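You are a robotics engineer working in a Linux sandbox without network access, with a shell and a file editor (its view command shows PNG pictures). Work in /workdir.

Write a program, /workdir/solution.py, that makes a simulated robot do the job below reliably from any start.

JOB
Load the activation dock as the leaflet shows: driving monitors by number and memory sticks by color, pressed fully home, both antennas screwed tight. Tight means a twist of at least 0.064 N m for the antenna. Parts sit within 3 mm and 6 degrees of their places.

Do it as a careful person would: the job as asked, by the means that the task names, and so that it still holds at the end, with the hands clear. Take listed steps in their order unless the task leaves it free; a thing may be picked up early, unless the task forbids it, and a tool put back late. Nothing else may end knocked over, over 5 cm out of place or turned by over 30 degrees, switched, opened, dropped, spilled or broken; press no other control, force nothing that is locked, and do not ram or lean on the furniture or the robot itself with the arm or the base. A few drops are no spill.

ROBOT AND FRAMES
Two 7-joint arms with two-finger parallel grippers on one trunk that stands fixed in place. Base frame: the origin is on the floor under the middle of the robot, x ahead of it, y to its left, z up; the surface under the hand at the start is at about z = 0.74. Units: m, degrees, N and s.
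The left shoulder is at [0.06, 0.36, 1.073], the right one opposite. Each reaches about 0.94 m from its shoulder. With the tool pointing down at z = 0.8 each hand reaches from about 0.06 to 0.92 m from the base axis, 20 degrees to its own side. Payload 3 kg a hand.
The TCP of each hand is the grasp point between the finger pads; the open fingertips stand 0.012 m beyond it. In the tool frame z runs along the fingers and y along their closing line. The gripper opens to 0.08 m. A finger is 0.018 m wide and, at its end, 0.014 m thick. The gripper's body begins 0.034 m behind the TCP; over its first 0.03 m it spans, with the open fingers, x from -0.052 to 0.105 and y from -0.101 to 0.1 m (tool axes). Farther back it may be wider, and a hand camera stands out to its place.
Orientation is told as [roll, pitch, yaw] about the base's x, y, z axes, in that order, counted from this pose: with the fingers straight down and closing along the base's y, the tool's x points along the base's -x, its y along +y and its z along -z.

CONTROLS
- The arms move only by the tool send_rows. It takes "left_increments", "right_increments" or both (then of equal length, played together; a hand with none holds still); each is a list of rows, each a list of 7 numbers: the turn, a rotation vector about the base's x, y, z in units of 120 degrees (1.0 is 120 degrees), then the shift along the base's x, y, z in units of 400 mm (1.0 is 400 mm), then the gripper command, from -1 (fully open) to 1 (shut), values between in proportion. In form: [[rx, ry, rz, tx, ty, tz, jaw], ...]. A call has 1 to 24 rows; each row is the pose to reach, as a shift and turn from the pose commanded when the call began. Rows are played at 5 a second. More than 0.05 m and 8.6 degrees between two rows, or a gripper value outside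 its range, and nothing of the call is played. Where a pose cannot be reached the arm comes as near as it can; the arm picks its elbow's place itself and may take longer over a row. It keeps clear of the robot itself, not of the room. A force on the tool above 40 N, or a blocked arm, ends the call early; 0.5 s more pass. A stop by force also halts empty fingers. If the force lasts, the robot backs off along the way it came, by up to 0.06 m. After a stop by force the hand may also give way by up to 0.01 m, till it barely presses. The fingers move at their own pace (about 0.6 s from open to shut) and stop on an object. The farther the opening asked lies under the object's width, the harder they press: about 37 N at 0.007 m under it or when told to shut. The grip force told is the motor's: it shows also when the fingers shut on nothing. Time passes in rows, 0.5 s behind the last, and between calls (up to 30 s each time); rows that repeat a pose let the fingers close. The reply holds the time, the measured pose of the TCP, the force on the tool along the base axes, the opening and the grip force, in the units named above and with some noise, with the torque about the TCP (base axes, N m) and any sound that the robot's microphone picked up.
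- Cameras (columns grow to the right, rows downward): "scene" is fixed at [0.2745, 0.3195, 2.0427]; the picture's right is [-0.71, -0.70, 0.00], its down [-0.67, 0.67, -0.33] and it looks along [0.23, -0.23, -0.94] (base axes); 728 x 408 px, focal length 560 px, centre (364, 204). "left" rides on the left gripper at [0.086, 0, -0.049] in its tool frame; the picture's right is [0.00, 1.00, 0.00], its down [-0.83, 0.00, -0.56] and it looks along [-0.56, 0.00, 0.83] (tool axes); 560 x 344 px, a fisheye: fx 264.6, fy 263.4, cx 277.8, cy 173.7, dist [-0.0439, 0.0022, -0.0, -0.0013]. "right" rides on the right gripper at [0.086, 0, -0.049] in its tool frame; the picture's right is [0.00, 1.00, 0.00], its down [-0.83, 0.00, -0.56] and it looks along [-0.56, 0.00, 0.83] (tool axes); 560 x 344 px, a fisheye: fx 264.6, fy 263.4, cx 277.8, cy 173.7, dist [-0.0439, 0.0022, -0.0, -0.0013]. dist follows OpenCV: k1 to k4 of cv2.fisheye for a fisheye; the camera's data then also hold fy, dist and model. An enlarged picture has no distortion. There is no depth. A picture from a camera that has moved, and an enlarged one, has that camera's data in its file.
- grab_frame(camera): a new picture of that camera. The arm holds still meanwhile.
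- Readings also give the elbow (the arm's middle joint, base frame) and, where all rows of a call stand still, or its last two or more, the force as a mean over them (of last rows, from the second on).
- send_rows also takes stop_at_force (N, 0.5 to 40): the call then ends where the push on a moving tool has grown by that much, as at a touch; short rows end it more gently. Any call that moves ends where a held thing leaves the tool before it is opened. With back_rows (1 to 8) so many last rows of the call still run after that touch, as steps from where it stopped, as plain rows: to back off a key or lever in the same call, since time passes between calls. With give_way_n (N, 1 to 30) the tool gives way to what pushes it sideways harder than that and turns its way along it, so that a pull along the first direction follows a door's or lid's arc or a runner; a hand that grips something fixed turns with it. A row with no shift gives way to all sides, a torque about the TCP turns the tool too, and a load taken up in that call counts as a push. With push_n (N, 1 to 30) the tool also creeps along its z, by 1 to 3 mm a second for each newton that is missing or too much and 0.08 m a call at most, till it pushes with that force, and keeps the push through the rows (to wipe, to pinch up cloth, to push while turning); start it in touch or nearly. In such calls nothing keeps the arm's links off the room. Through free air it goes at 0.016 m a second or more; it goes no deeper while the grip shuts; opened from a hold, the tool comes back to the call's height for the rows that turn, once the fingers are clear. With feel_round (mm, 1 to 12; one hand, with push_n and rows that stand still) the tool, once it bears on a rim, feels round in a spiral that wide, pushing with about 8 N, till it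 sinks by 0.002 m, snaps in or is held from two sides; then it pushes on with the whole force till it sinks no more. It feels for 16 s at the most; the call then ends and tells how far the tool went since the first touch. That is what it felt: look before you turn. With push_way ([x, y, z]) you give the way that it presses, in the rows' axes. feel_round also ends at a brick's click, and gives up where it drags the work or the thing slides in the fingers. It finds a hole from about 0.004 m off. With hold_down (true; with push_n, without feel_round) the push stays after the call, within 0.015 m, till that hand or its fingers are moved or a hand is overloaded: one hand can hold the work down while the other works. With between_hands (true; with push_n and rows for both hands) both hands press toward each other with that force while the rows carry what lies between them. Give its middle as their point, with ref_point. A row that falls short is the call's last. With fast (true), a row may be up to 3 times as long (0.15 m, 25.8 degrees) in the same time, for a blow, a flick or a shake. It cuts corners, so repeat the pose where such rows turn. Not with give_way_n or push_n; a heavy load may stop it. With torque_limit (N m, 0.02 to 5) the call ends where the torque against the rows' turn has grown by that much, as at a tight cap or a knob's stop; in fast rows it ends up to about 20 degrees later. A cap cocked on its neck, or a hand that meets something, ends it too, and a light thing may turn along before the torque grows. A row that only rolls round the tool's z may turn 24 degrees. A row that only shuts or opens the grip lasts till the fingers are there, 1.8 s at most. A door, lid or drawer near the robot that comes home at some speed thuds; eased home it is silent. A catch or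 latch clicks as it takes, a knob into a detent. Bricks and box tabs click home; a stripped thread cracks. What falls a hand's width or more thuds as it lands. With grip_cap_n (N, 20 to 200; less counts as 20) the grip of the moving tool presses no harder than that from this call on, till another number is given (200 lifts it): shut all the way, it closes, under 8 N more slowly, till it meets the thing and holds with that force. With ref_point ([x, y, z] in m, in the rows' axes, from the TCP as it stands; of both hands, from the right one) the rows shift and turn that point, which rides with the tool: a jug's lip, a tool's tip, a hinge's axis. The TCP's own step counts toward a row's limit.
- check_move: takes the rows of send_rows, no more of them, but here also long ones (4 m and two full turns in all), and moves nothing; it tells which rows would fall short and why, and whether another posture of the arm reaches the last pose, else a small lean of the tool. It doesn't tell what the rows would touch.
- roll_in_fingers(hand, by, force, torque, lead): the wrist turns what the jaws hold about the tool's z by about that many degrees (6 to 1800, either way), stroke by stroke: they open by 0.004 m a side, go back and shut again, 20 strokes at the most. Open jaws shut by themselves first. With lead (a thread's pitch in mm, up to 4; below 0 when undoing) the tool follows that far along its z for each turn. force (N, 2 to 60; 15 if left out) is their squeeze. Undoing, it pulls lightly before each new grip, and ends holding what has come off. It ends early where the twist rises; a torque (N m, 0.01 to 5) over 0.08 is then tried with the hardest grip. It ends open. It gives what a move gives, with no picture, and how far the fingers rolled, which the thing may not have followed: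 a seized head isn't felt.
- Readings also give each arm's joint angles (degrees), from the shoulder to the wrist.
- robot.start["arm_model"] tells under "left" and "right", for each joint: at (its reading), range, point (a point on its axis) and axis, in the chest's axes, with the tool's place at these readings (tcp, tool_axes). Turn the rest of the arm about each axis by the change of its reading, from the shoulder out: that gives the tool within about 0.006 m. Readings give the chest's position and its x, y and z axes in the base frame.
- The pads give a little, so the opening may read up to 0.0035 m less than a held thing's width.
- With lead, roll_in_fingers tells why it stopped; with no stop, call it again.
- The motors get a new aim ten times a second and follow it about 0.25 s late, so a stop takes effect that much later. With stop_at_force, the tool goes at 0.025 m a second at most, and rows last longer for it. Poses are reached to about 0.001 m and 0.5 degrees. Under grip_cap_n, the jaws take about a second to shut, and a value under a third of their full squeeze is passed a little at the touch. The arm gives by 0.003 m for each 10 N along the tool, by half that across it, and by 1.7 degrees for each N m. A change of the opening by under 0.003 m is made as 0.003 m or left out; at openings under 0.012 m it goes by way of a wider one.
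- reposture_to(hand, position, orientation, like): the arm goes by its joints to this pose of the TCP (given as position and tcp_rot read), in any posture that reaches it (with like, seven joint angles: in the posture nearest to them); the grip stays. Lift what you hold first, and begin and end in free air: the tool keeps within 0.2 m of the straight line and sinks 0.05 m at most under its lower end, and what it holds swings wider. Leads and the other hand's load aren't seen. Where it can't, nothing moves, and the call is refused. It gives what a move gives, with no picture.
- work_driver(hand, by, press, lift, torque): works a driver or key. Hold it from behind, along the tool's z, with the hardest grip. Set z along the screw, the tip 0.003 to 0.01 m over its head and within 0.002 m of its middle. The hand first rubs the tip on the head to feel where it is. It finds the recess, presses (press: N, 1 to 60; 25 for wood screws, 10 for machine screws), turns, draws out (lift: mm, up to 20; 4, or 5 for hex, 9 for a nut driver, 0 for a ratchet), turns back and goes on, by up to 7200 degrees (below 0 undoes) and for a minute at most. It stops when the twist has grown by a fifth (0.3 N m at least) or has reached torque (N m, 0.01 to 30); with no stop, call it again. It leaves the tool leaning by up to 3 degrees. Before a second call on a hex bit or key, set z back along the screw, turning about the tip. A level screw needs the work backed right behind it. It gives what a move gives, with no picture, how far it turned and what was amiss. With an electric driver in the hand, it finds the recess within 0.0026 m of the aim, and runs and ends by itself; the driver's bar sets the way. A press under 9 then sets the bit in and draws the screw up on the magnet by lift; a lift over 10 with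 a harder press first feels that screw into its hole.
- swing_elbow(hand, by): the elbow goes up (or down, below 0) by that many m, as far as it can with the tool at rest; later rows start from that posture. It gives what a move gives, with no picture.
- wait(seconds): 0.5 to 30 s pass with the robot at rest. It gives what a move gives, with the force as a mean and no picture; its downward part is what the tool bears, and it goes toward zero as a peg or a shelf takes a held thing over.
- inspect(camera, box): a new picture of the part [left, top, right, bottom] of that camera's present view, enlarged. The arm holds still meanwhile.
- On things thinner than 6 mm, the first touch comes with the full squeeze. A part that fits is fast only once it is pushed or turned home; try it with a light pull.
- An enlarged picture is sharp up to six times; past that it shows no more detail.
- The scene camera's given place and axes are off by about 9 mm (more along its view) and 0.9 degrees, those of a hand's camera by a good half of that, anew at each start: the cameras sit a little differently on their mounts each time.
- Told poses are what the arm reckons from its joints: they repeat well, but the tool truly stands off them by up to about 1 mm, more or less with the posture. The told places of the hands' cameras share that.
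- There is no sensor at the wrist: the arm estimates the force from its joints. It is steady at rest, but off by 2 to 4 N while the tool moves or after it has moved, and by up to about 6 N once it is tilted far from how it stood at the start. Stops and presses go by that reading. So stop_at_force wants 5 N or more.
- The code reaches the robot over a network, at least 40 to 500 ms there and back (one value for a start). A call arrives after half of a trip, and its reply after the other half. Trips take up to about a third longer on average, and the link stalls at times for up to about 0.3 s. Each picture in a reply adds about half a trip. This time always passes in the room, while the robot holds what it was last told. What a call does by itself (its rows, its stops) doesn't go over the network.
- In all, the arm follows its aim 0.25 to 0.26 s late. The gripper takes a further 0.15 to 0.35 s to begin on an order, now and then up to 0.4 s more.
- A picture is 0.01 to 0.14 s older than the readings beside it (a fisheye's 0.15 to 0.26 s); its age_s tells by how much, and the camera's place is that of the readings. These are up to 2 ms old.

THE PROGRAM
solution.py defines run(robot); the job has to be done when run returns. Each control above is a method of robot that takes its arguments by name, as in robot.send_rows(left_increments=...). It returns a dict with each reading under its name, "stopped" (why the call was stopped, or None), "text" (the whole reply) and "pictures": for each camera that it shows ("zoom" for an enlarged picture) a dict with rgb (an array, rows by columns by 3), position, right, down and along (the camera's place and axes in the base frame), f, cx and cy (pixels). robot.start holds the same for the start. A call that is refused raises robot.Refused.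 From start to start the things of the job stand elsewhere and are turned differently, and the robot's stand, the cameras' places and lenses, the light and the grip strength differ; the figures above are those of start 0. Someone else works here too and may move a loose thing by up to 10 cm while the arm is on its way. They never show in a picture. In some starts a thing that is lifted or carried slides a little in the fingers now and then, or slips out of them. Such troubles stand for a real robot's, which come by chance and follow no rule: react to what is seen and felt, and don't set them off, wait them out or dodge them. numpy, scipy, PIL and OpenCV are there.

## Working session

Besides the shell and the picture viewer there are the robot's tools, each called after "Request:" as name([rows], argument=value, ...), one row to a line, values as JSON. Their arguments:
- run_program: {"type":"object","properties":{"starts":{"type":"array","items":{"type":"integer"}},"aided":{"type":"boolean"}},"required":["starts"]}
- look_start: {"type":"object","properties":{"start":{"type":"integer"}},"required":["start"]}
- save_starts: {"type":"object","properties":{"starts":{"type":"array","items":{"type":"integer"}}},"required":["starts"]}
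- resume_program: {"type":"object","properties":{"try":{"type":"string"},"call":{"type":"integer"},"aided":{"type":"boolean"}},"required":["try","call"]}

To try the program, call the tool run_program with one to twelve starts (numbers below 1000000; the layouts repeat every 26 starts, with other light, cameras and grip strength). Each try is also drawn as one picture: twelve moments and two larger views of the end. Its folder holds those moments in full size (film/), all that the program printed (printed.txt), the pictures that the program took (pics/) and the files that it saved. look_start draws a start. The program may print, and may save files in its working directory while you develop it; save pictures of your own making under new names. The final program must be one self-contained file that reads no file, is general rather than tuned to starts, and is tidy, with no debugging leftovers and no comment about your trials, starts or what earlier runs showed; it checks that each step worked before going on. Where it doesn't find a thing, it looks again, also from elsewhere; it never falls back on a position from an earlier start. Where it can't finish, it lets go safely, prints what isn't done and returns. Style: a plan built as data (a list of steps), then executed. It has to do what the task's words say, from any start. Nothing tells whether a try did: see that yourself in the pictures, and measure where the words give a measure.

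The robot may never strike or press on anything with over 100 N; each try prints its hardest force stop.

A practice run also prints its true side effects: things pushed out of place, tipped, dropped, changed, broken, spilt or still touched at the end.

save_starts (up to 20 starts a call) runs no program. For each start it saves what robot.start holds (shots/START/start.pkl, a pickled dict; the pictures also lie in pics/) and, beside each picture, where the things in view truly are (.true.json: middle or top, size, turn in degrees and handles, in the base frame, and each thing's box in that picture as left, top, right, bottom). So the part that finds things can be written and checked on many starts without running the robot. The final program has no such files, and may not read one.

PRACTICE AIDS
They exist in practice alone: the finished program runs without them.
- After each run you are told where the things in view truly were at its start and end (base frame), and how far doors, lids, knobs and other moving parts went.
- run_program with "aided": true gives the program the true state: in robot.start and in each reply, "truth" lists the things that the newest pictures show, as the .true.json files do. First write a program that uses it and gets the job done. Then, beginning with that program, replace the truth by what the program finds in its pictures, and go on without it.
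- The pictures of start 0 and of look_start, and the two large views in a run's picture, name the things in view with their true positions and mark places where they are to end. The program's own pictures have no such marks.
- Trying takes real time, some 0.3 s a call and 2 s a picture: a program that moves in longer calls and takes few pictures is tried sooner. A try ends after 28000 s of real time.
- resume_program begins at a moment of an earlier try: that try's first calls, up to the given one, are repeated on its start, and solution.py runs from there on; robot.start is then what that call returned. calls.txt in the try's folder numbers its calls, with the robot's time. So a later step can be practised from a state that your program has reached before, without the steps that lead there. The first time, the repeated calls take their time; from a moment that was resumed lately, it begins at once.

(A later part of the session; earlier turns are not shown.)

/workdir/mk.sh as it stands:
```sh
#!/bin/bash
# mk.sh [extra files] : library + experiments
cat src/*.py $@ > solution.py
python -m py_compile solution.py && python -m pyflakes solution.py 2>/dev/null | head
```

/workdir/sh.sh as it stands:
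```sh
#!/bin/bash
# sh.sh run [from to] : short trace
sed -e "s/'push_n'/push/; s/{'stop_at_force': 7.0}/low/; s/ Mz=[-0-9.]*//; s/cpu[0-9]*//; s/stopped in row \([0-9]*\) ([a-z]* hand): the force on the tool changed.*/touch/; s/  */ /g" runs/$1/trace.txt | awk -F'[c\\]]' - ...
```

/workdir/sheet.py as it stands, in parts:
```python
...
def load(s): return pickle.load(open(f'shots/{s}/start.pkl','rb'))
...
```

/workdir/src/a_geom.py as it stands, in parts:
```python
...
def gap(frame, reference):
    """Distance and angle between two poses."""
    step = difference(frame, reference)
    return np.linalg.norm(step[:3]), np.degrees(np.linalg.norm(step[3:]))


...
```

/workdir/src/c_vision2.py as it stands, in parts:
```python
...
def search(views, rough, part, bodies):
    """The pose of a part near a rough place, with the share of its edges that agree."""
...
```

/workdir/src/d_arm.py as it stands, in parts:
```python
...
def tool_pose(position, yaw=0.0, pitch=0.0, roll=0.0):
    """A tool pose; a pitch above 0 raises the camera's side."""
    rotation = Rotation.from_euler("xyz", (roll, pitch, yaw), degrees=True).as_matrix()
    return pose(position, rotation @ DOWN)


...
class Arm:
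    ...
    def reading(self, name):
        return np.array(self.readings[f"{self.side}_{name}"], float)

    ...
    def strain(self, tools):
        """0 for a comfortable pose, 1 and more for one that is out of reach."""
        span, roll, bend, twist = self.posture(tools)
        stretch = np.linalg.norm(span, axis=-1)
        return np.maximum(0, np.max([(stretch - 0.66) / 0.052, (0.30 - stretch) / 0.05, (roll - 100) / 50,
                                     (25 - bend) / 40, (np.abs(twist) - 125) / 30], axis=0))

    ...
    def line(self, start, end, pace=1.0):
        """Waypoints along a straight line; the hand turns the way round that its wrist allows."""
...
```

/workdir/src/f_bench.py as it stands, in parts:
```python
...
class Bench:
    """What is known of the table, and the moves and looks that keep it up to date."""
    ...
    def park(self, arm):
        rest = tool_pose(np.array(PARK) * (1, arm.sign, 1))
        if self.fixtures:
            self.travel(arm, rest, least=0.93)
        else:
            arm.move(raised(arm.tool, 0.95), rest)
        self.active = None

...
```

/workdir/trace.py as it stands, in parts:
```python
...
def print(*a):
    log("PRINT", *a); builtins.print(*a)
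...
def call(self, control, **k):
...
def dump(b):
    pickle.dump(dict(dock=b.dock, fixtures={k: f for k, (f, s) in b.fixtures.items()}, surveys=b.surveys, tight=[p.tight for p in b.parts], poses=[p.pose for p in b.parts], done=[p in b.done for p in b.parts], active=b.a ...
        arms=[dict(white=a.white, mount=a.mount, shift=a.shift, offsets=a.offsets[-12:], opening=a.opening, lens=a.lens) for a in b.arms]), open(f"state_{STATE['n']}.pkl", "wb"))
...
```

```bash
cd /workdir && for s in 3 9 13 20 23; do echo "== $s"; n=$(./sh.sh 022_start$s | grep -n -E "PRINT.*(refused|out of reach\))" | head -1 | cut -d: -f1); W=260 ./sh.sh 022_start$s | sed -n "$((n-4)),$((n+1))p"; done
```

```text
== 3
[738 c428] l low p=[750.1 -80.5 806.4] ang=[90.2 24.1 0.3] F=[ 1.9 -1. -2.9] w=9.0 touch
[741 c430] l {push: 15} p=[750.6 -80.5 804.7] ang=[90.2 24.3 0.2] F=[-5.6 2.5 14.5] w=9.0 
[744 c431] l {push: 22} p=[750.4 -80.4 799.1] ang=[90.1 24.6 -0.1] F=[-8.2 3.2 21.9] w=9.0 ['heard: snap']
[746 c434] ease rest=[0.3 0. 0.8] p=[749.8 -80.4 799.3] ang=[90.2 24.5 -0.1] F=[ 2. -1.5 2.9] w=9.0 
[754 c439] PRINT send_rows was refused: row 1 steps farther than a row can; nothing moved
[758 c443] PRINT send_rows was refused: row 1 steps farther than a row can; nothing moved
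== 9
[309 c168] examine monitor 2 l a=0.81 [767.2 95.1 782.4] err=[0.2 0.1 0.4] tilt=0.0/2 misfit=[0.5 0.4 0.3] 
[321 c173] examine monitor 3 l a=0.84 [ 724.7 -133.2 768.1] err=[0.7 0.8 0.1] tilt=0.0/0 misfit=[164. -13.9 0.4] 
[327 c175] choose r c=2.8 w=24/38 pick=[ 89.5 -16. ] place=[ 90. -16.] goal=[766.7 25.4 782. ] at=[-0. -0. 11.5] 
[338 c182] r low p=[ 724.5 -132.6 780.2] ang=[ 89.8 -15.9 0. ] F=[-0.8 -1.9 -1.9] w=37.5 
[343 c186] PRINT the right arm fell short by 40 mm and 0 degrees (out of reach)
[347 c188] r low p=[ 724. -132.1 779.7] ang=[ 89.8 -15.9 -0.2] F=[-2.5 -0.4 0. ] w=23.9 
== 13
[525 c277] choose l c=5.1 w=46/60 pick=[-178.6 48. ] place=[-90. -40.7] goal=[462.9 -5.3 760. ] at=[ 0. 9. 14.5] 
[536 c282] l low p=[626.9 -1.9 795.8] ang=[-178.4 47.8 -0.1] F=[ 0.6 -1.3 -1.1] w=59.8 
[551 c287] l {} p=[462.7 4.2 802.1] ang=[-89.6 -40.5 -0.2] F=[ 0.3 1.7 -2.8] w=45.8 stopped in row 2 (left hand): the force on the tool passed its limit a 
[551 c287] PRINT the left arm fell short by 12 mm and 0 degrees (stopped in row 2 (left hand): the force on the tool passed its limit at 40 N (the readings are from after the stop); the commanded pose is now the measured one)
[553 c289] PRINT the left arm fell short by 147 mm and 106 degrees (out of reach)
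[556 c290] l low p=[479.5 2.6 777.4] ang=[-100.1 -30.4 0.7] F=[ 0.1 -1.7 -1.5] w=45.8 touch
== 20
[445 c255] examine monitor 3 r a=1.00 [765.6 -75.6 783. ] err=[-0.4 -0.6 1. ] tilt=0.0/0 misfit=[0.6 1. 0.3] 
[454 c259] examine monitor 4 r a=0.74 [576.2 116.3 753.1] err=[ 0.2 -0.7 1.1] tilt=90.0/90 misfit=[133.3 -28.9 113. ] 
[462 c262] choose l c=5.5 w=46/60 pick=[-77.4 -24. ] place=[-120. 66.] goal=[561.9 34.3 760. ] at=[-0. 9. 17.5] 
[472 c269] l low p=[571.4 133.7 761.7] ang=[-77.6 -23.6 0.1] F=[ 0.4 -0.5 2.4] w=59.9 
[479 c273] PRINT the left arm fell short by 30 mm and 26 degrees (out of reach)
[485 c275] l low p=[571.2 134.2 761.9] ang=[-77.2 -24.3 0.1] F=[ 0.8 -0.6 3.2] w=45.5 
== 23
[771 c423] r low p=[700.3 169.1 814. ] ang=[-89.9 31.7 0.2] F=[-2.5 -1.5 -3.8] w=8.9 touch
[775 c425] r {push: 15} p=[701.1 169.5 811.1] ang=[-90.4 32. 0. ] F=[-8.7 -6. 14.7] w=8.9 
[778 c426] r {push: 22} p=[700.9 169.3 806.5] ang=[-90.2 32.2 0.4] F=[-8.5 -6.3 22.6] w=8.9 ['heard: snap']
[780 c429] ease rest=[-4. -2.4 -1.8] p=[700.2 169.1 806. ] ang=[-90.3 32. 0.1] F=[-0.4 0.1 2.1] w=8.9 
[786 c433] PRINT send_rows was refused: row 1 steps farther than a row can; nothing moved
[790 c437] PRINT send_rows was refused: row 1 steps farther than a row can; nothing moved
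```

```bash
cd /workdir && python - <<'E'
import pickle,numpy as np
s=pickle.load(open('shots/0/start.pkl','rb'))
m=s['arm_model']
for k in m:
    print(k, m[k] if k not in('left','right') else '')
for side in('left',):
    for k,v in m[side].items(): print(k,v)
print(list(s.keys()))
E
ls runs/022_start13/pics | head -8; head -c 600 runs/022_start13/pics/$(ls runs/022_start13/pics | grep zoom.json | head -1)
```

```text
left 
right 
at [15.25, -0.05, 4.53, 116.15, 0.03, 63.91, 19.78]
range [[-164.0, 164.0], [-99.0, 99.0], [-164.0, 164.0], [6.0, 174.0], [-164.0, 164.0], [-33.0, 179.0], [-209.0, 119.0]]
point [[0.06, 0.36, 0.0], [0.06, 0.36, 0.0], [0.0597, 0.3601, 0.316], [0.1374, 0.3322, 0.3161], [0.496, 0.2032, 0.2212], [0.496, 0.2032, 0.2212], [0.5788, 0.1734, 0.1142]]
axis [[0.0, 0.0, -1.0], [0.263, 0.9648, 0.0], [0.0008, -0.0002, -1.0], [0.3384, 0.941, 0.0001], [-0.845, 0.3038, 0.44], [0.3382, 0.9411, -0.0004], [0.0003, 0.0003, 1.0]]
slides [False, False, False, False, False, False, False]
tcp [0.5788, 0.1734, 0.0142]
tool_axes [[-1.0, -0.0003, 0.0003], [-0.0003, 1.0, -0.0003], [-0.0003, -0.0003, -1.0]]
['stopped', 'text', 'time_s', 'left_position', 'left_tcp_rot', 'left_ft_force', 'left_moment', 'left_width', 'left_grasp_force', 'left_joint angles', 'left_elbow', 'right_position', 'right_tcp_rot', 'right_ft_force', 'right_moment', 'right_width', 'right_grasp_force', 'right_joint angles', 'right_elbow', 'chest position', 'chest axes', 'pictures', 'arm_model']
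000_left.json
000_left.png
000_right.json
000_right.png
000_scene.json
000_scene.png
003_scene.json
003_scene.png
{"position": [0.4641, 0.1067, 0.9738], "right": [0.003, 1.0, 0.0045], "down": [0.8279, -0.005, 0.5609], "along": [0.5609, 0.002, -0.8279], "f": 367.3, "cx": 279.4, "cy": 106.3, "age_s": 0.17}
```

```bash
cd /workdir && W=240 ./sh.sh 022_start13 40 300 | grep -E "choose|PRINT|check|examine" ; ls runs/022_start13/film; echo; W=240 ./sh.sh 022_start20 255 330 | grep -E "choose|PRINT|check|grip" | head -14;  W=240 ./sh.sh 022_start9 186 330 | grep -E "choose|PRINT|check" | head -12
```

```text
[84 c41] examine monitor 1 r a=0.90 [ 491.3 -202.8 752. ] err=[ 0.3 -0.8 0. ] tilt=90.0/90 misfit=[319.6 -30. 111.7] 
[84 c42] check right hand would fall short: row 16, 17 (row 16: joint 5, 6 at its end (1 is at the shoulder); short by 0.004 m and 4.0 degrees; another posture of the arm reaches the last pose)
[84 c43] choose r c=4.3 w=46/60 pick=[ 75. -32.] place=[120. 58.] goal=[ 443.1 -105.3 760. ] at=[ 0. 6. 14.5] 
[120 c66] examine monitor 1 r a=0.80 [ 443.7 -104.9 760.1] err=[0.7 0.1 0.1] tilt=0.0/0 misfit=[279.7 -21.9 119.5] 
[129 c69] choose l c=0.3 w=24/38 pick=[29.6 0. ] place=[-89.9 -0. ] goal=[665.8 65. 782. ] at=[-0. 0. 8.5] 
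[144 c79] PRINT the left arm fell short by 236 mm and 101 degrees (stopped in row 5 (left hand): the held thing left the tool; the commanded pose is now the measured one)
[226 c112] examine monitor 1 r a=0.97 [ 447.6 -102. 760.5] err=[ 0.6 -0. 0.5] tilt=0.0/0 misfit=[274.8 -21.5 115.2] 
[232 c114] check left hand would fall short: row 17, 18 (row 17: joint 7 at its end (1 is at the shoulder); short by 0.006 m and 51.0 degrees; another posture of the arm reaches the last pose)
[234 c116] check right hand would fall short: row 8, 9, 10, 11, 12, 13 (row 8: joint 2, 7 at its end (1 is at the shoulder); short by 0.007 m and 37.0 degrees; another posture of the arm reaches the last pose)
[234 c117] choose r c=1.2 w=46/60 pick=[115.2 0. ] place=[ 0.1 -0. ] goal=[665.8 65. 782. ] at=[-0. -0. 8.5] 
[274 c143] examine monitor 1 r a=0.99 [666.2 65.3 781.9] err=[ 0.2 0.3 -0.1] tilt=0.0/0 misfit=[ 0.5 -0.1 0.2] 
[289 c148] examine monitor 2 l a=0.94 [811.3 230.2 752.6] err=[-0.7 0.2 0.6] tilt=90.0/90 misfit=[276.5 -29.4 98.8] 
[289 c149] choose l c=7.6 w=40/54 pick=[-43.9 -4. ] place=[150. -4.] goal=[443. -65.3 752. ] at=[-0. 3. -0.] 
[329 c173] examine monitor 2 l a=0.94 [443.5 -66.1 752.1] err=[-0.5 -0.1 0.1] tilt=90.0/90 misfit=[230.7 -29.9 138.4] 
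[329 c174] choose l c=4.2 w=46/60 pick=[-119.6 -32. ] place=[-120. 58.] goal=[463. -45.3 760. ] at=[-0. 6. 8.5] 
[361 c196] examine monitor 2 l a=0.79 [462.7 -45.3 760.5] err=[-0.3 -0.3 0.5] tilt=0.0/0 misfit=[207.2 -21.5 119.9] 
[361 c197] choose l c=0.2 w=24/38 pick=[150.2 0. ] place=[-89.9 0. ] goal=[665.9 -5. 782. ] at=[-0. 0. 8.5] 
[378 c208] PRINT the monitor 2 is not in the hand as it should be
[380 c209] PRINT the left arm fell short by 170 mm and 98 degrees (stopped in row 5 (left hand): the held thing left the tool; the commanded pose is now the measured one)
[393 c216] PRINT the monitor 2 is not where it was
[476 c249] examine monitor 2 r a=0.74 [641.7 -1.5 786.3] err=[ 0.7 -0.5 0.3] tilt=90.0/90 misfit=[24.5 4.3 90. ] 
[476 c250] choose r c=4.6 w=46/60 pick=[ 1.4 -32. ] place=[-0. 58.] goal=[442.9 54.7 760. ] at=[-0. 6. 8.5] 
[499 c264] PRINT the right arm fell short by 10 mm and 2 degrees (stopped in row 2 (right hand): the force on the tool passed its limit at 49 N (the readings are from after the stop); the commanded pose is now the measured one)
[520 c275] examine monitor 2 r a=0.80 [642.3 -1.9 786.8] err=[0.3 0.1 0.8] tilt=88.7/90 misfit=[23.9 4.8 88.7] 
[525 c277] choose l c=5.1 w=46/60 pick=[-178.6 48. ] place=[-90. -40.7] goal=[462.9 -5.3 760. ] at=[ 0. 9. 14.5] 
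[551 c287] PRINT the left arm fell short by 12 mm and 0 degrees (stopped in row 2 (left hand): the force on the tool passed its limit at 40 N (the readings are from after the stop); the commanded pose is now the measured one)
[553 c289] PRINT the left arm fell short by 147 mm and 106 degrees (out of reach)
[561 c294] PRINT the left arm fell short by 164 mm and 43 degrees (out of reach)
[566 c298] PRINT the left arm fell short by 162 mm and 43 degrees (out of reach)
00_0s.png
01_36s.png
02_90s.png
03_134s.png
04_221s.png
05_312s.png
06_386s.png
07_553s.png
08_755s.png
09_980s.png
10_1086s.png
11_1215s.png

[462 c262] choose l c=5.5 w=46/60 pick=[-77.4 -24. ] place=[-120. 66.] goal=[561.9 34.3 760. ] at=[-0. 9. 17.5] 
[479 c273] PRINT the left arm fell short by 30 mm and 26 degrees (out of reach)
[499 c285] check left hand would fall short: row 6, 7, 8, 9, 10, 12, 13, 14, 15 (row 6: joint 2, 7 at its end (1 is at the shoulder); short by 0.002 m and 82.0 degrees; another posture of the arm reaches the last pose
[499 c286] check left hand would fall short: row 6, 7, 8, 9, 10, 12, 13, 14, 15 (row 6: joint 2, 7 at its end (1 is at the shoulder); short by 0.002 m and 82.0 degrees; another posture of the arm reaches the last pose
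[499 c287] check left hand would fall short: row 6, 7, 8, 9, 10, 12, 13, 14, 15 (row 6: joint 2, 7 at its end (1 is at the shoulder); short by 0.002 m and 82.0 degrees; another posture of the arm reaches the last pose
[499 c288] check left hand would fall short: row 6, 7, 8, 9, 10, 12, 13, 14, 15 (row 6: joint 2, 7 at its end (1 is at the shoulder); short by 0.002 m and 82.0 degrees; another posture of the arm reaches the last pose
[499 c289] check left hand would fall short: row 15, 16, 17 (row 15: joint 1 at its end (1 is at the shoulder); short by 0.012 m and 11.0 degrees; another posture of the arm reaches the last pose)
[499 c290] choose l c=5.3 w=46/60 pick=[-77. -24.] place=[-150. 66.] goal=[561.9 34.3 760. ] at=[-0. 6. 17.5] 
[519 c301] grip a=0.47 d=[-5.1 0. 3.1] [ 0. -0. -0.] w=46.1 err=[ 0.5 0.7 -4.8] tilt=0.2/0 nominal err=[-0.1 0.4 1.1] tilt=0.2/0
[530 c310] PRINT the left arm fell short by 32 mm and 65 degrees (out of reach)
[535 c314] PRINT the left arm fell short by 70 mm and 45 degrees (out of reach)
[540 c318] PRINT the left arm fell short by 74 mm and 43 degrees (out of reach)
[544 c322] PRINT the left arm fell short by 76 mm and 43 degrees (out of reach)
[548 c326] PRINT the left arm fell short by 76 mm and 43 degrees (out of reach)
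[343 c186] PRINT the right arm fell short by 40 mm and 0 degrees (out of reach)
[360 c198] check right hand would fall short: row 9, 10, 11, 12, 13, 14, 15, 16, 17 (row 9: joint 2, 7 at its end (1 is at the shoulder); short by 0.001 m and 86.0 degrees; another posture of the arm reaches the last 
[360 c199] check right hand would fall short: row 12, 13, 14 (row 12: joint 1 at its end (1 is at the shoulder); short by 0.035 m and 0.0 degrees; another posture of the arm reaches the last pose)
[360 c200] check right hand would fall short: row 15, 16 (row 15: joint 1 at its end (1 is at the shoulder); short by 0.034 m and 0.0 degrees; another posture of the arm reaches the last pose)
[368 c203] check left hand would fall short: row 16, 17 (row 16: joint 7 at its end (1 is at the shoulder); short by 0.013 m and 56.0 degrees; another posture of the arm reaches the last pose)
[368 c204] choose l c=4.7 w=46/60 pick=[ 0.1 -16. ] place=[ -0. -16.] goal=[766.7 25.4 782. ] at=[-0. -3. 20.5] 
[419 c233] choose r c=4.0 w=46/60 pick=[109.7 -32. ] place=[150. 58.] goal=[563.7 135.4 760. ] at=[-0. -6. 14.5] 
[433 c242] PRINT the right arm fell short by 16 mm and 88 degrees (out of reach)
[445 c250] PRINT the right arm fell short by 47 mm and 25 degrees (out of reach)
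[450 c254] PRINT the right arm fell short by 65 mm and 25 degrees (out of reach)
[454 c258] PRINT the right arm fell short by 65 mm and 25 degrees (out of reach)
[458 c262] PRINT the right arm fell short by 65 mm and 25 degrees (out of reach)
```

View /workdir/runs/022_start13/film.png

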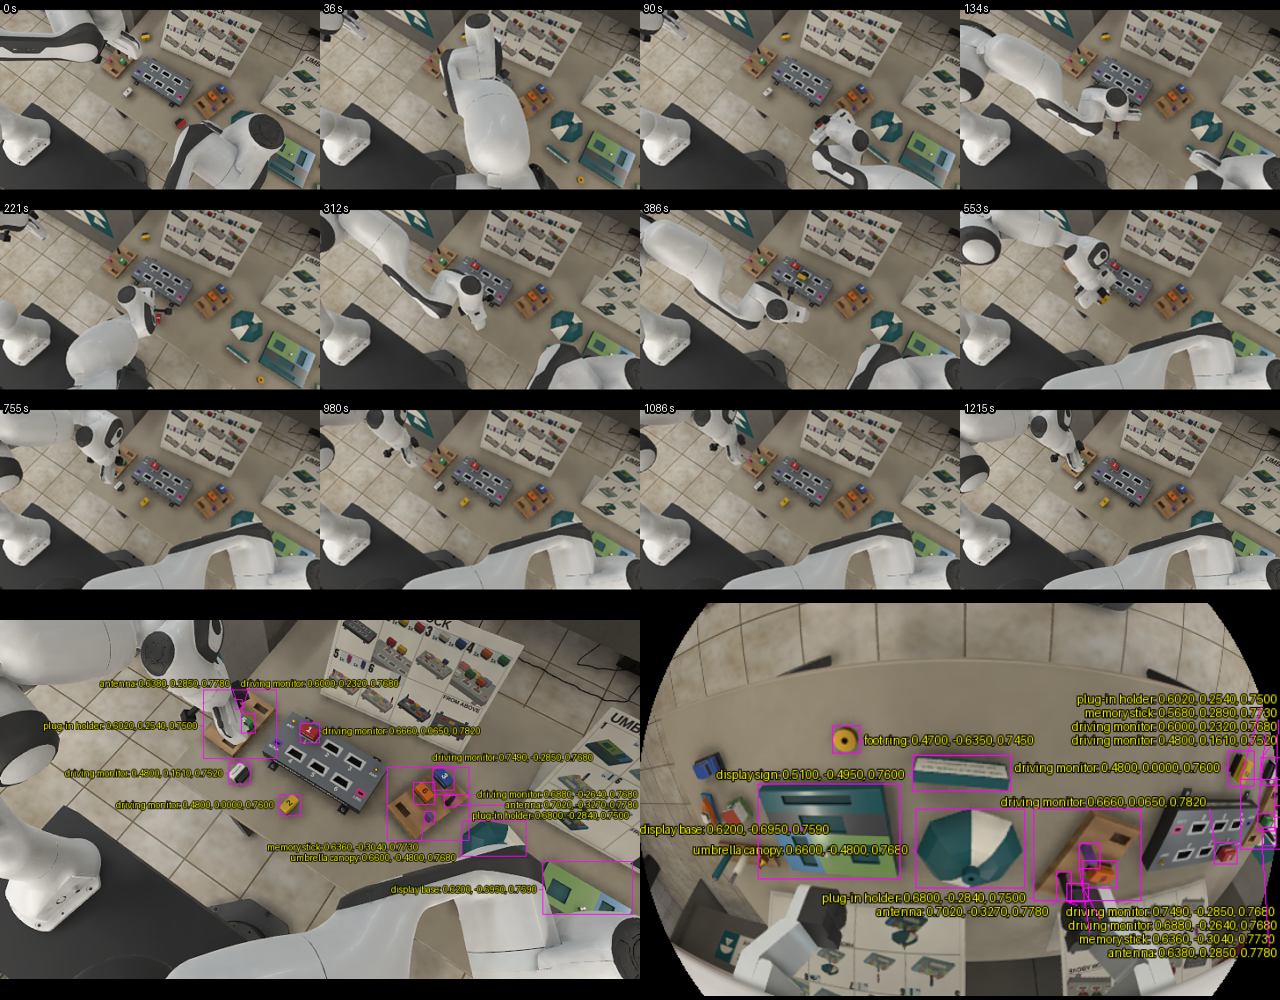

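```bash
cd /workdir && cat > body.py <<'E'
def run(robot):
    seed=int(robot.start["pictures"]["scene"]["rgb"].sum())%100000; rng=np.random.default_rng(seed)
    b=Bench(robot,[]); L=[]
    for a in b.arms: b.park(a)
    a=b.arms[seed%2]; home=a.reading("joint angles"); park=a.tool
    def note(kind,r,**k):
        L.append(dict(kind=kind,side=a.side,q=a.reading("joint angles"),pos=a.reading("position"),rot=a.reading("tcp_rot"),t=a.readings["time_s"],text=r["text"],stopped=r.get("stopped"),keys=[x for x in r if "left" not in x and "right" not in x],**k))
    note("start",a.call("wait",seconds=0.5),model=robot.start["arm_model"],chest=robot.start["chest position"])
    while a.readings["time_s"]<190:
        while True:
            goal=tool_pose((rng.uniform(0.44,0.70),a.sign*rng.uniform(-0.15,0.38),0.93),rng.uniform(-180,180),rng.choice([0,0,-16,16,-32,28,58,-40,50,66]))
            if a.strain(goal)<0.9: break
        way=a.line(a.tool,goal)[:24]; goal=way[-1]
        try:
            rows=a.rows(way); note("check",a.call("check_move",**{a.side+"_increments":rows}),rows=rows)
            n=3 if rng.random()<0.7 else 24
            for i in range(0,len(way),n):
                rows=a.rows(way[i:i+n]); note("move",a.call("send_rows",**{a.side+"_increments":rows}),rows=rows,goal=way[i:i+n][-1])
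        except Trouble as e: L.append(dict(kind="refused",text=str(e)))
        note("rest",a.call("wait",seconds=0.5))
        if gap(a.tool,goal)[0]>0.005 or gap(a.tool,goal)[1]>3 or rng.random()<0.12:
            try: note("reposture",a.call("reposture_to",hand=a.side,position=[float(x) for x in park[:3,3]],orientation=[0,0,0],like=[float(x) for x in home]))
            except Trouble as e: L.append(dict(kind="refused",text=str(e)))
        pickle.dump(L,open("probe.pkl","wb"))
E
./mk.sh trace.py body.py
```

```text
(no output)
```

Request:
run_program(starts=[3,9,12,23,24,10], aided=true)

```text
start 3: the program ran to its end; ended at 192 s after 149 calls; force stops 0; side effects: none; picture: runs/023_start3/film.png
truly, at the start (base frame, m): driving monitor middle [0.649, -0.072, 0.752], turned -158.0 degrees; driving monitor middle [0.841, 0.273, 0.768], turned 86.0 degrees; driving monitor middle [0.88, -0.127, 0.752], turned -166.0 degrees; driving monitor middle [0.591, 0.263, 0.752], turned -43.0 degrees; driving monitor middle [0.776, 0.278, 0.768], turned -94.0 degrees; driving monitor middle [0.702, -0.187, 0.768], turned -119.0 degrees; memory stick middle [0.644, -0.218, 0.773], turned -119.0 degrees; memory stick middle [0.745, 0.335, 0.773], turned -94.0 degrees; antenna middle [0.705, -0.252, 0.778], turned -119.0 degrees; antenna middle [0.815, 0.33, 0.778], turned -94.0 degrees; plug-in holder middle [0.691, -0.206, 0.75], turned -119.0 degrees; display sign middle [0.66, -0.445, 0.76], turned -96.0 degrees; umbrella canopy middle [0.81, -0.43, 0.768], turned -90.0 degrees; foot ring middle [0.62, -0.585, 0.745], turned -90.0 degrees; plug-in holder middle [0.778, 0.299, 0.75], turned -94.0 degrees
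truly, at the end (base frame, m): driving monitor middle [0.649, -0.072, 0.752], turned -158.0 degrees; driving monitor middle [0.841, 0.273, 0.768], turned 86.0 degrees; driving monitor middle [0.88, -0.127, 0.752], turned -166.0 degrees; driving monitor middle [0.591, 0.263, 0.752], turned -43.0 degrees; driving monitor middle [0.776, 0.278, 0.768], turned -94.0 degrees; driving monitor middle [0.702, -0.187, 0.768], turned -119.0 degrees; memory stick middle [0.644, -0.218, 0.773], turned -119.0 degrees; memory stick middle [0.745, 0.335, 0.773], turned -94.0 degrees; antenna middle [0.705, -0.252, 0.778], turned -119.0 degrees; antenna middle [0.815, 0.33, 0.778], turned -94.0 degrees; plug-in holder middle [0.691, -0.206, 0.75], turned -119.0 degrees; plug-in holder middle [0.778, 0.299, 0.75], turned -94.0 degrees

start 9: the program ran to its end; ended at 194 s after 160 calls; force stops 0; side effects: none; picture: runs/023_start9/film.png
truly, at the start (base frame, m): driving monitor middle [0.549, 0.048, 0.752], turned -33.0 degrees; driving monitor middle [0.839, 0.299, 0.768], turned 82.0 degrees; driving monitor middle [0.724, -0.134, 0.768], turned -90.0 degrees; driving monitor middle [0.538, 0.152, 0.752], turned 22.0 degrees; driving monitor middle [0.774, 0.309, 0.768], turned -98.0 degrees; driving monitor middle [0.659, -0.133, 0.768], turned -91.0 degrees; memory stick middle [0.624, -0.188, 0.773], turned -91.0 degrees; memory stick middle [0.748, 0.368, 0.773], turned -98.0 degrees; antenna middle [0.694, -0.189, 0.778], turned -91.0 degrees; antenna middle [0.817, 0.358, 0.778], turned -98.0 degrees; plug-in holder middle [0.659, -0.155, 0.75], turned -91.0 degrees; display sign middle [0.61, -0.395, 0.76], turned -96.0 degrees; umbrella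 canopy middle [0.76, -0.38, 0.768], turned -90.0 degrees; plug-in holder middle [0.778, 0.331, 0.75], turned -98.0 degrees; foot ring middle [0.57, -0.535, 0.745], turned -90.0 degrees
truly, at the end (base frame, m): driving monitor middle [0.549, 0.048, 0.752], turned -33.0 degrees; driving monitor middle [0.839, 0.299, 0.768], turned 82.0 degrees; driving monitor middle [0.724, -0.134, 0.768], turned -90.0 degrees; driving monitor middle [0.538, 0.152, 0.752], turned 22.0 degrees; driving monitor middle [0.774, 0.309, 0.768], turned -98.0 degrees; driving monitor middle [0.659, -0.133, 0.768], turned -91.0 degrees; memory stick middle [0.624, -0.188, 0.773], turned -91.0 degrees; memory stick middle [0.748, 0.368, 0.773], turned -98.0 degrees; antenna middle [0.694, -0.189, 0.778], turned -91.0 degrees; antenna middle [0.817, 0.358, 0.778], turned -98.0 degrees; foot ring middle [0.57, -0.535, 0.745], turned -90.0 degrees; display sign middle [0.61, -0.395, 0.76], turned -96.0 degrees; plug-in holder middle [0.659, -0.155, 0.75], turned -91.0 degrees; display base middle [0.72, -0.595, 0.759], turned -90.0 degrees; display car middle [0.59, -0.805, 0.755], turned -82.0 degrees; umbrella canopy middle [0.76, -0.38, 0.768], turned -90.0 degrees

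start 12: the program ran to its end; ended at 195 s after 143 calls; force stops 0; side effects: none; picture: runs/023_start12/film.png
truly, at the start (base frame, m): driving monitor middle [0.606, 0.046, 0.752], turned -21.0 degrees; driving monitor middle [0.897, 0.367, 0.752], turned 154.0 degrees; driving monitor middle [0.821, -0.055, 0.768], turned -98.0 degrees; driving monitor middle [0.613, 0.251, 0.752], turned 46.0 degrees; driving monitor middle [0.697, 0.372, 0.768], turned -83.0 degrees; driving monitor middle [0.757, -0.046, 0.768], turned -98.0 degrees; memory stick middle [0.714, -0.095, 0.773], turned -98.0 degrees; memory stick middle [0.656, 0.422, 0.773], turned -83.0 degrees; antenna middle [0.784, -0.105, 0.778], turned -98.0 degrees; antenna middle [0.725, 0.431, 0.778], turned -83.0 degrees; plug-in holder middle [0.694, 0.394, 0.75], turned -83.0 degrees; foot ring middle [0.62, -0.485, 0.745], turned -90.0 degrees; display car middle [0.64, -0.755, 0.755], turned -82.0 degrees; display house middle [0.73, -0.72, 0.763], turned -75.0 degrees
truly, at the end (base frame, m): driving monitor middle [0.606, 0.046, 0.752], turned -21.0 degrees; driving monitor middle [0.897, 0.367, 0.752], turned 154.0 degrees; driving monitor middle [0.821, -0.055, 0.768], turned -98.0 degrees; driving monitor middle [0.613, 0.251, 0.752], turned 46.0 degrees; driving monitor middle [0.697, 0.372, 0.768], turned -83.0 degrees; driving monitor middle [0.757, -0.046, 0.768], turned -98.0 degrees; memory stick middle [0.714, -0.095, 0.773], turned -98.0 degrees; memory stick middle [0.656, 0.422, 0.773], turned -83.0 degrees; antenna middle [0.784, -0.105, 0.778], turned -98.0 degrees; antenna middle [0.725, 0.431, 0.778], turned -83.0 degrees; display sign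 middle [0.66, -0.345, 0.76], turned -96.0 degrees; plug-in holder middle [0.694, 0.394, 0.75], turned -83.0 degrees; umbrella canopy middle [0.81, -0.33, 0.768], turned -90.0 degrees; display base middle [0.77, -0.545, 0.759], turned -90.0 degrees

start 23: the program ran to its end; ended at 197 s after 162 calls; force stops 0; side effects: none; picture: runs/023_start23/film.png
truly, at the start (base frame, m): driving monitor middle [0.549, -0.098, 0.752], turned -80.0 degrees; driving monitor middle [0.779, 0.283, 0.752], turned 123.0 degrees; driving monitor middle [0.836, -0.191, 0.768], turned -95.0 degrees; driving monitor middle [0.57, 0.109, 0.76], turned -177.0 degrees; driving monitor middle [0.663, 0.284, 0.768], turned -90.0 degrees; driving monitor middle [0.628, -0.013, 0.76], turned 17.0 degrees; memory stick middle [0.731, -0.237, 0.773], turned -95.0 degrees; memory stick middle [0.628, 0.339, 0.773], turned -90.0 degrees; antenna middle [0.801, -0.243, 0.778], turned -95.0 degrees; antenna middle [0.698, 0.339, 0.778], turned -90.0 degrees; display sign middle [0.61, -0.445, 0.76], turned -96.0 degrees; plug-in holder middle [0.769, -0.207, 0.75], turned -95.0 degrees
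truly, at the end (base frame, m): driving monitor middle [0.549, -0.098, 0.752], turned -80.0 degrees; driving monitor middle [0.779, 0.283, 0.752], turned 123.0 degrees; driving monitor middle [0.836, -0.191, 0.768], turned -95.0 degrees; driving monitor middle [0.57, 0.109, 0.76], turned -177.0 degrees; driving monitor middle [0.663, 0.284, 0.768], turned -90.0 degrees; driving monitor middle [0.628, -0.013, 0.76], turned 17.0 degrees; memory stick middle [0.731, -0.237, 0.773], turned -95.0 degrees; memory stick middle [0.628, 0.339, 0.773], turned -90.0 degrees; antenna middle [0.801, -0.243, 0.778], turned -95.0 degrees; antenna middle [0.698, 0.339, 0.778], turned -90.0 degrees; plug-in holder middle [0.663, 0.306, 0.75], turned -90.0 degrees; foot ring middle [0.57, -0.585, 0.745], turned -90.0 degrees; display sign middle [0.61, -0.445, 0.76], turned -96.0 degrees; display base middle [0.72, -0.645, 0.759], turned -90.0 degrees; umbrella canopy middle [0.76, -0.43, 0.768], turned -90.0 degrees

start 24: the program ran to its end; ended at 198 s after 138 calls; force stops 0; side effects: none; picture: runs/023_start24/film.png
truly, at the start (base frame, m): driving monitor middle [0.575, -0.052, 0.752], turned 70.0 degrees; driving monitor middle [0.821, 0.25, 0.752], turned -64.0 degrees; driving monitor middle [0.777, -0.156, 0.752], turned -153.0 degrees; driving monitor middle [0.551, 0.206, 0.752], turned 151.0 degrees; driving monitor middle [0.736, 0.322, 0.768], turned -85.0 degrees; driving monitor middle [0.657, -0.166, 0.768], turned -68.0 degrees; memory stick middle [0.645, -0.23, 0.773], turned -68.0 degrees; memory stick middle [0.697, 0.374, 0.773], turned -85.0 degrees; antenna middle [0.71, -0.205, 0.778], turned -68.0 degrees; antenna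 middle [0.767, 0.379, 0.778], turned -85.0 degrees; display sign middle [0.61, -0.395, 0.76], turned -96.0 degrees; plug-in holder middle [0.665, -0.187, 0.75], turned -68.0 degrees; plug-in holder middle [0.735, 0.343, 0.75], turned -85.0 degrees; umbrella canopy middle [0.76, -0.38, 0.768], turned -90.0 degrees; foot ring middle [0.57, -0.535, 0.745], turned -90.0 degrees
truly, at the end (base frame, m): driving monitor middle [0.575, -0.052, 0.752], turned 70.0 degrees; driving monitor middle [0.821, 0.25, 0.752], turned -64.0 degrees; driving monitor middle [0.777, -0.156, 0.752], turned -153.0 degrees; driving monitor middle [0.551, 0.206, 0.752], turned 151.0 degrees; driving monitor middle [0.736, 0.322, 0.768], turned -85.0 degrees; driving monitor middle [0.657, -0.166, 0.768], turned -68.0 degrees; memory stick middle [0.645, -0.23, 0.773], turned -68.0 degrees; memory stick middle [0.697, 0.374, 0.773], turned -85.0 degrees; antenna middle [0.71, -0.205, 0.778], turned -68.0 degrees; antenna middle [0.767, 0.379, 0.778], turned -85.0 degrees; plug-in holder middle [0.665, -0.187, 0.75], turned -68.0 degrees; display sign middle [0.61, -0.395, 0.76], turned -96.0 degrees; umbrella canopy middle [0.76, -0.38, 0.768], turned -90.0 degrees; foot ring middle [0.57, -0.535, 0.745], turned -90.0 degrees; display base middle [0.72, -0.595, 0.759], turned -90.0 degrees; plug-in holder middle [0.735, 0.343, 0.75], turned -85.0 degrees

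start 10: the program ran to its end; ended at 199 s after 157 calls; force stops 0; side effects: none; picture: runs/023_start10/film.png
truly, at the start (base frame, m): driving monitor middle [0.556, -0.054, 0.752], turned 38.0 degrees; driving monitor middle [0.862, 0.224, 0.752], turned 112.0 degrees; driving monitor middle [0.836, -0.211, 0.752], turned -92.0 degrees; driving monitor middle [0.582, 0.269, 0.752], turned 74.0 degrees; driving monitor middle [0.71, 0.21, 0.768], turned -90.0 degrees; driving monitor middle [0.63, -0.248, 0.768], turned -85.0 degrees; memory stick middle [0.601, -0.306, 0.773], turned -85.0 degrees; memory stick middle [0.675, 0.265, 0.773], turned -90.0 degrees; antenna middle [0.67, -0.299, 0.778], turned -85.0 degrees; antenna middle [0.745, 0.265, 0.778], turned -90.0 degrees; plug-in holder middle [0.632, -0.27, 0.75], turned -85.0 degrees; display sign middle [0.61, -0.495, 0.76], turned -96.0 degrees; plug-in holder middle [0.71, 0.232, 0.75], turned -90.0 degrees; umbrella canopy middle [0.76, -0.48, 0.768], turned -90.0 degrees; foot ring middle [0.57, -0.635, 0.745], turned -90.0 degrees
truly, at the end (base frame, m): driving monitor middle [0.556, -0.054, 0.752], turned 38.0 degrees; driving monitor middle [0.862, 0.224, 0.752], turned 112.0 degrees; driving monitor middle [0.836, -0.211, 0.752], turned -92.0 degrees; driving monitor middle [0.582, 0.269, 0.752], turned 74.0 degrees; driving monitor middle [0.71, 0.21, 0.768], turned -90.0 degrees; driving monitor middle [0.63, -0.248, 0.768], turned -85.0 degrees; memory stick middle [0.601, -0.306, 0.773], turned -85.0 degrees; memory stick middle [0.675, 0.265, 0.773], turned -90.0 degrees; antenna middle [0.67, -0.299, 0.778], turned -85.0 degrees; antenna middle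 [0.745, 0.265, 0.778], turned -90.0 degrees; plug-in holder middle [0.632, -0.27, 0.75], turned -85.0 degrees; display sign middle [0.61, -0.495, 0.76], turned -96.0 degrees; umbrella canopy middle [0.76, -0.48, 0.768], turned -90.0 degrees; foot ring middle [0.57, -0.635, 0.745], turned -90.0 degrees; display base middle [0.72, -0.695, 0.759], turned -90.0 degrees
```

```bash
cd /workdir; cat > t16.py <<'E'
import pickle,glob,re,numpy as np
np.set_printoptions(suppress=True,linewidth=200,precision=0)
for f in sorted(glob.glob('runs/023_*/probe.pkl')):
    L=pickle.load(open(f,'rb')); print('==',f,L[0]['side'],L[0]['q'])
    t=0
    for l in L:
        if l['kind']=='refused': print('  REF',l['text'][:150]); continue
        if l['kind']=='check' and 'short' in l['text']: print('  chk',re.search(r'\(row.*',l['text'])[0][:110])
        if l['kind'] in('rest','reposture') and ('start3' in f or 'start9' in f): print(l['kind'][:4],l['q'],l['pos']*1000,l['rot'],'%.1f'%(l['t']-t))
        t=l['t']
E
python t16.py
```

```text
== runs/023_start10/probe.pkl right [ -9. -25. -13. 152.  -7.  53. -16.]
  chk (row 23: joint 5, 6 at its end (1 is at the shoulder); short by 0.004 m and 52.0 degrees; another posture of t
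  chk (row 23: joint 5, 6 at its end (1 is at the shoulder); short by 0.002 m and 31.0 degrees; another posture of t
  chk (row 23: joint 7 at its end (1 is at the shoulder); short by 0.002 m and 142.0 degrees; another posture of the
== runs/023_start12/probe.pkl right [-31. -25.  10. 152.   5.  53. -25.]
  chk (row 6: joint 5 at its end (1 is at the shoulder); short by 0.008 m and 10.0 degrees; another posture of the a
  REF send_rows was refused: row 1 steps farther than a row can; nothing moved
  chk (row 24: joint 2, 7 at its end (1 is at the shoulder); short by 0.002 m and 82.0 degrees; another posture of t
  chk (row 24: joint 2, 7 at its end (1 is at the shoulder); short by 0.004 m and 70.0 degrees; another posture of t
  chk (row 23: joint 7 at its end (1 is at the shoulder); short by 0.002 m and 101.0 degrees; another posture of the
  chk (row 23: the arm is stretched; short by 0.016 m and 301.0 degrees; another posture of the arm reaches the last
  chk (row 9: the arm is stretched; short by 0.002 m and 7.0 degrees; another posture of the arm reaches the last po
  REF send_rows was refused: row 1 steps farther than a row can; nothing moved
  chk (row 23: joint 5, 6 at its end (1 is at the shoulder); short by 0.001 m and 15.0 degrees; another posture of t
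== runs/023_start23/probe.pkl left [-30. -25.   9. 152.   5.  53. -25.]
  chk (row 23: joint 7 at its end (1 is at the shoulder); short by 0.003 m and 73.0 degrees; another posture of the 
  chk (row 23: joint 2, 7 at its end (1 is at the shoulder); short by 0.003 m and 56.0 degrees; another posture of t
  chk (row 24: joint 2, 7 at its end (1 is at the shoulder); short by 0.005 m and 61.0 degrees; another posture of t
  chk (row 23: joint 2, 7 at its end (1 is at the shoulder); short by 0.003 m and 28.0 degrees; another posture of t
== runs/023_start24/probe.pkl right [ -8. -25. -13. 152.  -7.  53. -16.]
  chk (row 23: joint 7 at its end (1 is at the shoulder); short by 0.001 m and 108.0 degrees; another posture of the
== runs/023_start3/probe.pkl right [ -8. -25. -13. 152.  -7.  53. -16.]
rest [  9.  -2.   7. 152. -81.  58. -35.] [ 486. -372.  931.] [ -0.  58. 115.] 1.2
repo [ -8. -25. -13. 152.  -7.  53. -16.] [ 420. -501. 1020.] [ 0.  0. -0.] 2.6
rest [  9.   7. -10. 133.   1.  40. -88.] [ 579. -367.  930.] [ 0.  0. 86.] 1.2
rest [  37.   27.   16.  104.   -9.   50. -110.] [460. 147. 930.] [ -0.  -0. 168.] 1.1
rest [ 38.  29. -10. 101.  20.  99.  14.] [451. -70. 931.] [ 0. 50.  7.] 1.2
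rest [ 25.  13.  16. 137.  38.  -2. -43.] [535. -20. 930.] [  0. -32.  44.] 1.1
rest [ -19.   23.   29.  112.   -4.   88. -168.] [ 514. -279.  930.] [   0.  -40. -178.] 1.2
  chk (row 23: joint 7 at its end (1 is at the shoulder); short by 0.001 m and 91.0 degrees; another posture of the 
rest [-10.   4.  19. 141. -13.  25.  29.] [ 571. -279.  930.] [ -0. -12. -10.] 1.2
rest [ 30.  37.  30. 101. -66. 102. -33.] [514. -15. 930.] [ -1.  66. 116.] 1.2
rest [ -3.  15.  31. 122. -24.  72. -20.] [ 507. -184.  930.] [-0. 28. 62.] 1.1
rest [  5.   6.  33. 135.  -5.  40.  43.] [464. -50. 930.] [ 0.  0. -2.] 1.2
repo [ -9. -25. -12. 152.  -6.  53. -16.] [ 420. -500. 1020.] [ 0.  0. -0.] 2.3
rest [  40.   -3.  -44.  147.   54.   34. -113.] [ 525. -352.  930.] [ -0. -32.  63.] 1.2
rest [ 73.  25. -39. 119. -48.  49. -57.] [ 592. -104.  931.] [ -0.  50. 130.] 1.2
rest [ 64.  47. -34.  76.  40.  75.  50.] [574. 137. 930.] [  0.  16. -27.] 1.2
rest [ 142.   22. -113.  154.    8.   34.   79.] [ 446. -217.  930.] [ -0. -16. -58.] 1.2
rest [ 84.  36. -48. 120. -12.   4.  55.] [596.  61. 930.] [  0. -40.   6.] 1.2
repo [ -8. -25. -13. 152.  -7.  53. -16.] [ 419. -501. 1020.] [ 0. -0. -0.] 3.5
rest [  0.  28.   3. 110.  38.  98.  28.] [ 506. -199.  930.] [  0.  66. -39.] 1.2
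rest [ 26.  21.  -6. 116. -15.  31.  50.] [ 669. -152.  930.] [ -0. -16. -18.] 1.2
rest [19. 45. 18. 84. 50. 47. 75.] [647. 138. 929.] [ -0.  50. -78.] 1.2
rest [  1.  27.   4. 100.  -1.  69.   5.] [ 658. -308.  931.] [ 0. 16.  0.] 1.2
rest [ -6.  55.   5.  56.  19. 113.  30.] [ 681. -305.  930.] [ -0.  50. -31.] 1.2
rest [ -5.   5.   6. 140. 114.  25.  42.] [ 586. -341.  930.] [   0.   50. -148.] 1.2
rest [30. 46. 21. 72. -5. 91. 23.] [501. 115. 930.] [ 0. 28. 28.] 1.2
rest [ -24.   42.   52.  102.    4.   68. -116.] [580. -66. 930.] [  0. -40. 138.] 1.2
repo [ -9. -25. -12. 152.  -7.  53. -16.] [ 420. -501. 1020.] [ 0.  0. -0.] 3.2
rest [ 28.  22.  18. 111.  -9.  47. -21.] [496.  79. 930.] [ 0. -0. 72.] 1.2
== runs/023_start9/probe.pkl left [ -7. -26. -14. 152.  -8.  53. -15.]
rest [ 11.  23.  16. 118.  80.  33.  58.] [620.  35. 930.] [ -1.  50. 101.] 1.1
  chk (row 24: joint 7 at its end (1 is at the shoulder); short by 0.002 m and 122.0 degrees; another posture of the
rest [ 12.  29.  29. 108.  -4.  35. -42.] [575. -70. 930.] [ -0. -16. -81.] 1.1
rest [ 17.  11.  14. 131. -55.  70. -39.] [525. 233. 930.] [  -0.   50. -105.] 1.1
rest [  15.   29.   12.  108. -125.   24.  -47.] [694.  50. 929.] [  0.  58. 174.] 1.1
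rest [ 31.  34.  15.  97. -20.  35.  25.] [ 588. -139.  930.] [  0. -16. -31.] 1.1
rest [-16.  18.  -2. 124.  54.  78.  36.] [555. 364. 930.] [ 0. 58. 86.] 1.1
  chk (row 24: joint 7 at its end (1 is at the shoulder); short by 0.001 m and 75.0 degrees; another posture of the 
rest [  1.  -6.   5. 150.  -6.  36. -90.] [490. 318. 930.] [   0.    4. -101.] 1.0
rest [ 17.  28.  17.  99. -10.  70.   0.] [578.  49. 931.] [ -0.  16. -37.] 1.0
rest [ 12.  -7.  10. 150.   2.  36.  82.] [457. 203. 930.] [ 0.  0. 62.] 1.1
rest [ 20.  35.  12.  92.  10.  46. 109.] [663. -29. 930.] [-0. 16. 86.] 1.0
repo [ -7. -25. -14. 152.  -7.  53. -15.] [ 420.  500. 1021.] [-0.  0.  0.] 3.7
rest [  20.   30.  -10.   99.   39.   67. -126.] [661. 148. 929.] [   0.  -32. -117.] 1.0
rest [ 41.  19. -38. 121.  49.  75.  36.] [550. 216. 930.] [ 0. 40. 60.] 1.0
rest [ 45.  42. -21.  89.  -7. 114. -21.] [505. 184. 930.] [  1.  66. -42.] 1.1
rest [ 57.  31. -12. 101. -38.  78. -44.] [548.  39. 930.] [   0.   50. -107.] 1.0
rest [ 32.   6. -36. 133.  20.  54.  35.] [536. 361. 930.] [-0. 16. 53.] 1.1
rest [ 34.  -5. -33. 146.  18.  44.  58.] [485. 323. 929.] [ 0. 16. 70.] 1.2
repo [ -7. -26. -14. 152.  -7.  53. -15.] [ 420.  500. 1020.] [-0.  0.  0.] 2.5
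rest [ 29.  34.  20.  94. -13.  55.  99.] [ 543. -126.  930.] [ 0. -0. 46.] 1.0
rest [ -34.   28.   44.  110.  -25.   51. -105.] [673. 289. 930.] [  -0.   -0. -128.] 1.1
rest [-22.   2.  41. 140. -42.  48. -57.] [520. 265. 930.] [  -0.   28. -107.] 1.0
rest [-18.  31.  32. 101. -41.  74. -38.] [664. 336. 930.] [  0.  28. -69.] 1.1
rest [-14.  -7.  42. 149.   8.  37.  70.] [448. 160. 930.] [-0. -0. 48.] 1.0
rest [  8.  31.  34. 109. -82.  40. 103.] [623. -36. 930.] [  0. -40.   5.] 1.0
  chk (row 23: joint 2, 7 at its end (1 is at the shoulder); short by 0.004 m and 127.0 degrees; another posture of 
rest [ -51.   75.   86.   97.  -50.  115. -138.] [557. 285. 929.] [  0. -40. 173.] 1.0
rest [-80.  52.  85. 126. -60.  64. -12.] [588. 378. 929.] [  0.  -0. -50.] 1.1
rest [  6.  59.  66.  80. -47.  89.  26.] [ 489. -140.  930.] [ -0.  16. -47.] 1.1
rest [-13.  50.  64.  98. -49.  66.  59.] [573. -49. 930.] [ 0.  0. -8.] 1.0
rest [-25.  54.  68.  97. -54.  68.  12.] [644.  50. 930.] [ -0.  -0. -46.] 1.1
rest [-46.  36.  67. 120. -62.  99. -20.] [535. 366. 930.] [ -0.  50. -71.] 1.1
rest [-28.  12.  67. 136. -16.  40. 111.] [442.  36. 929.] [-0.  0. 59.] 1.1
```

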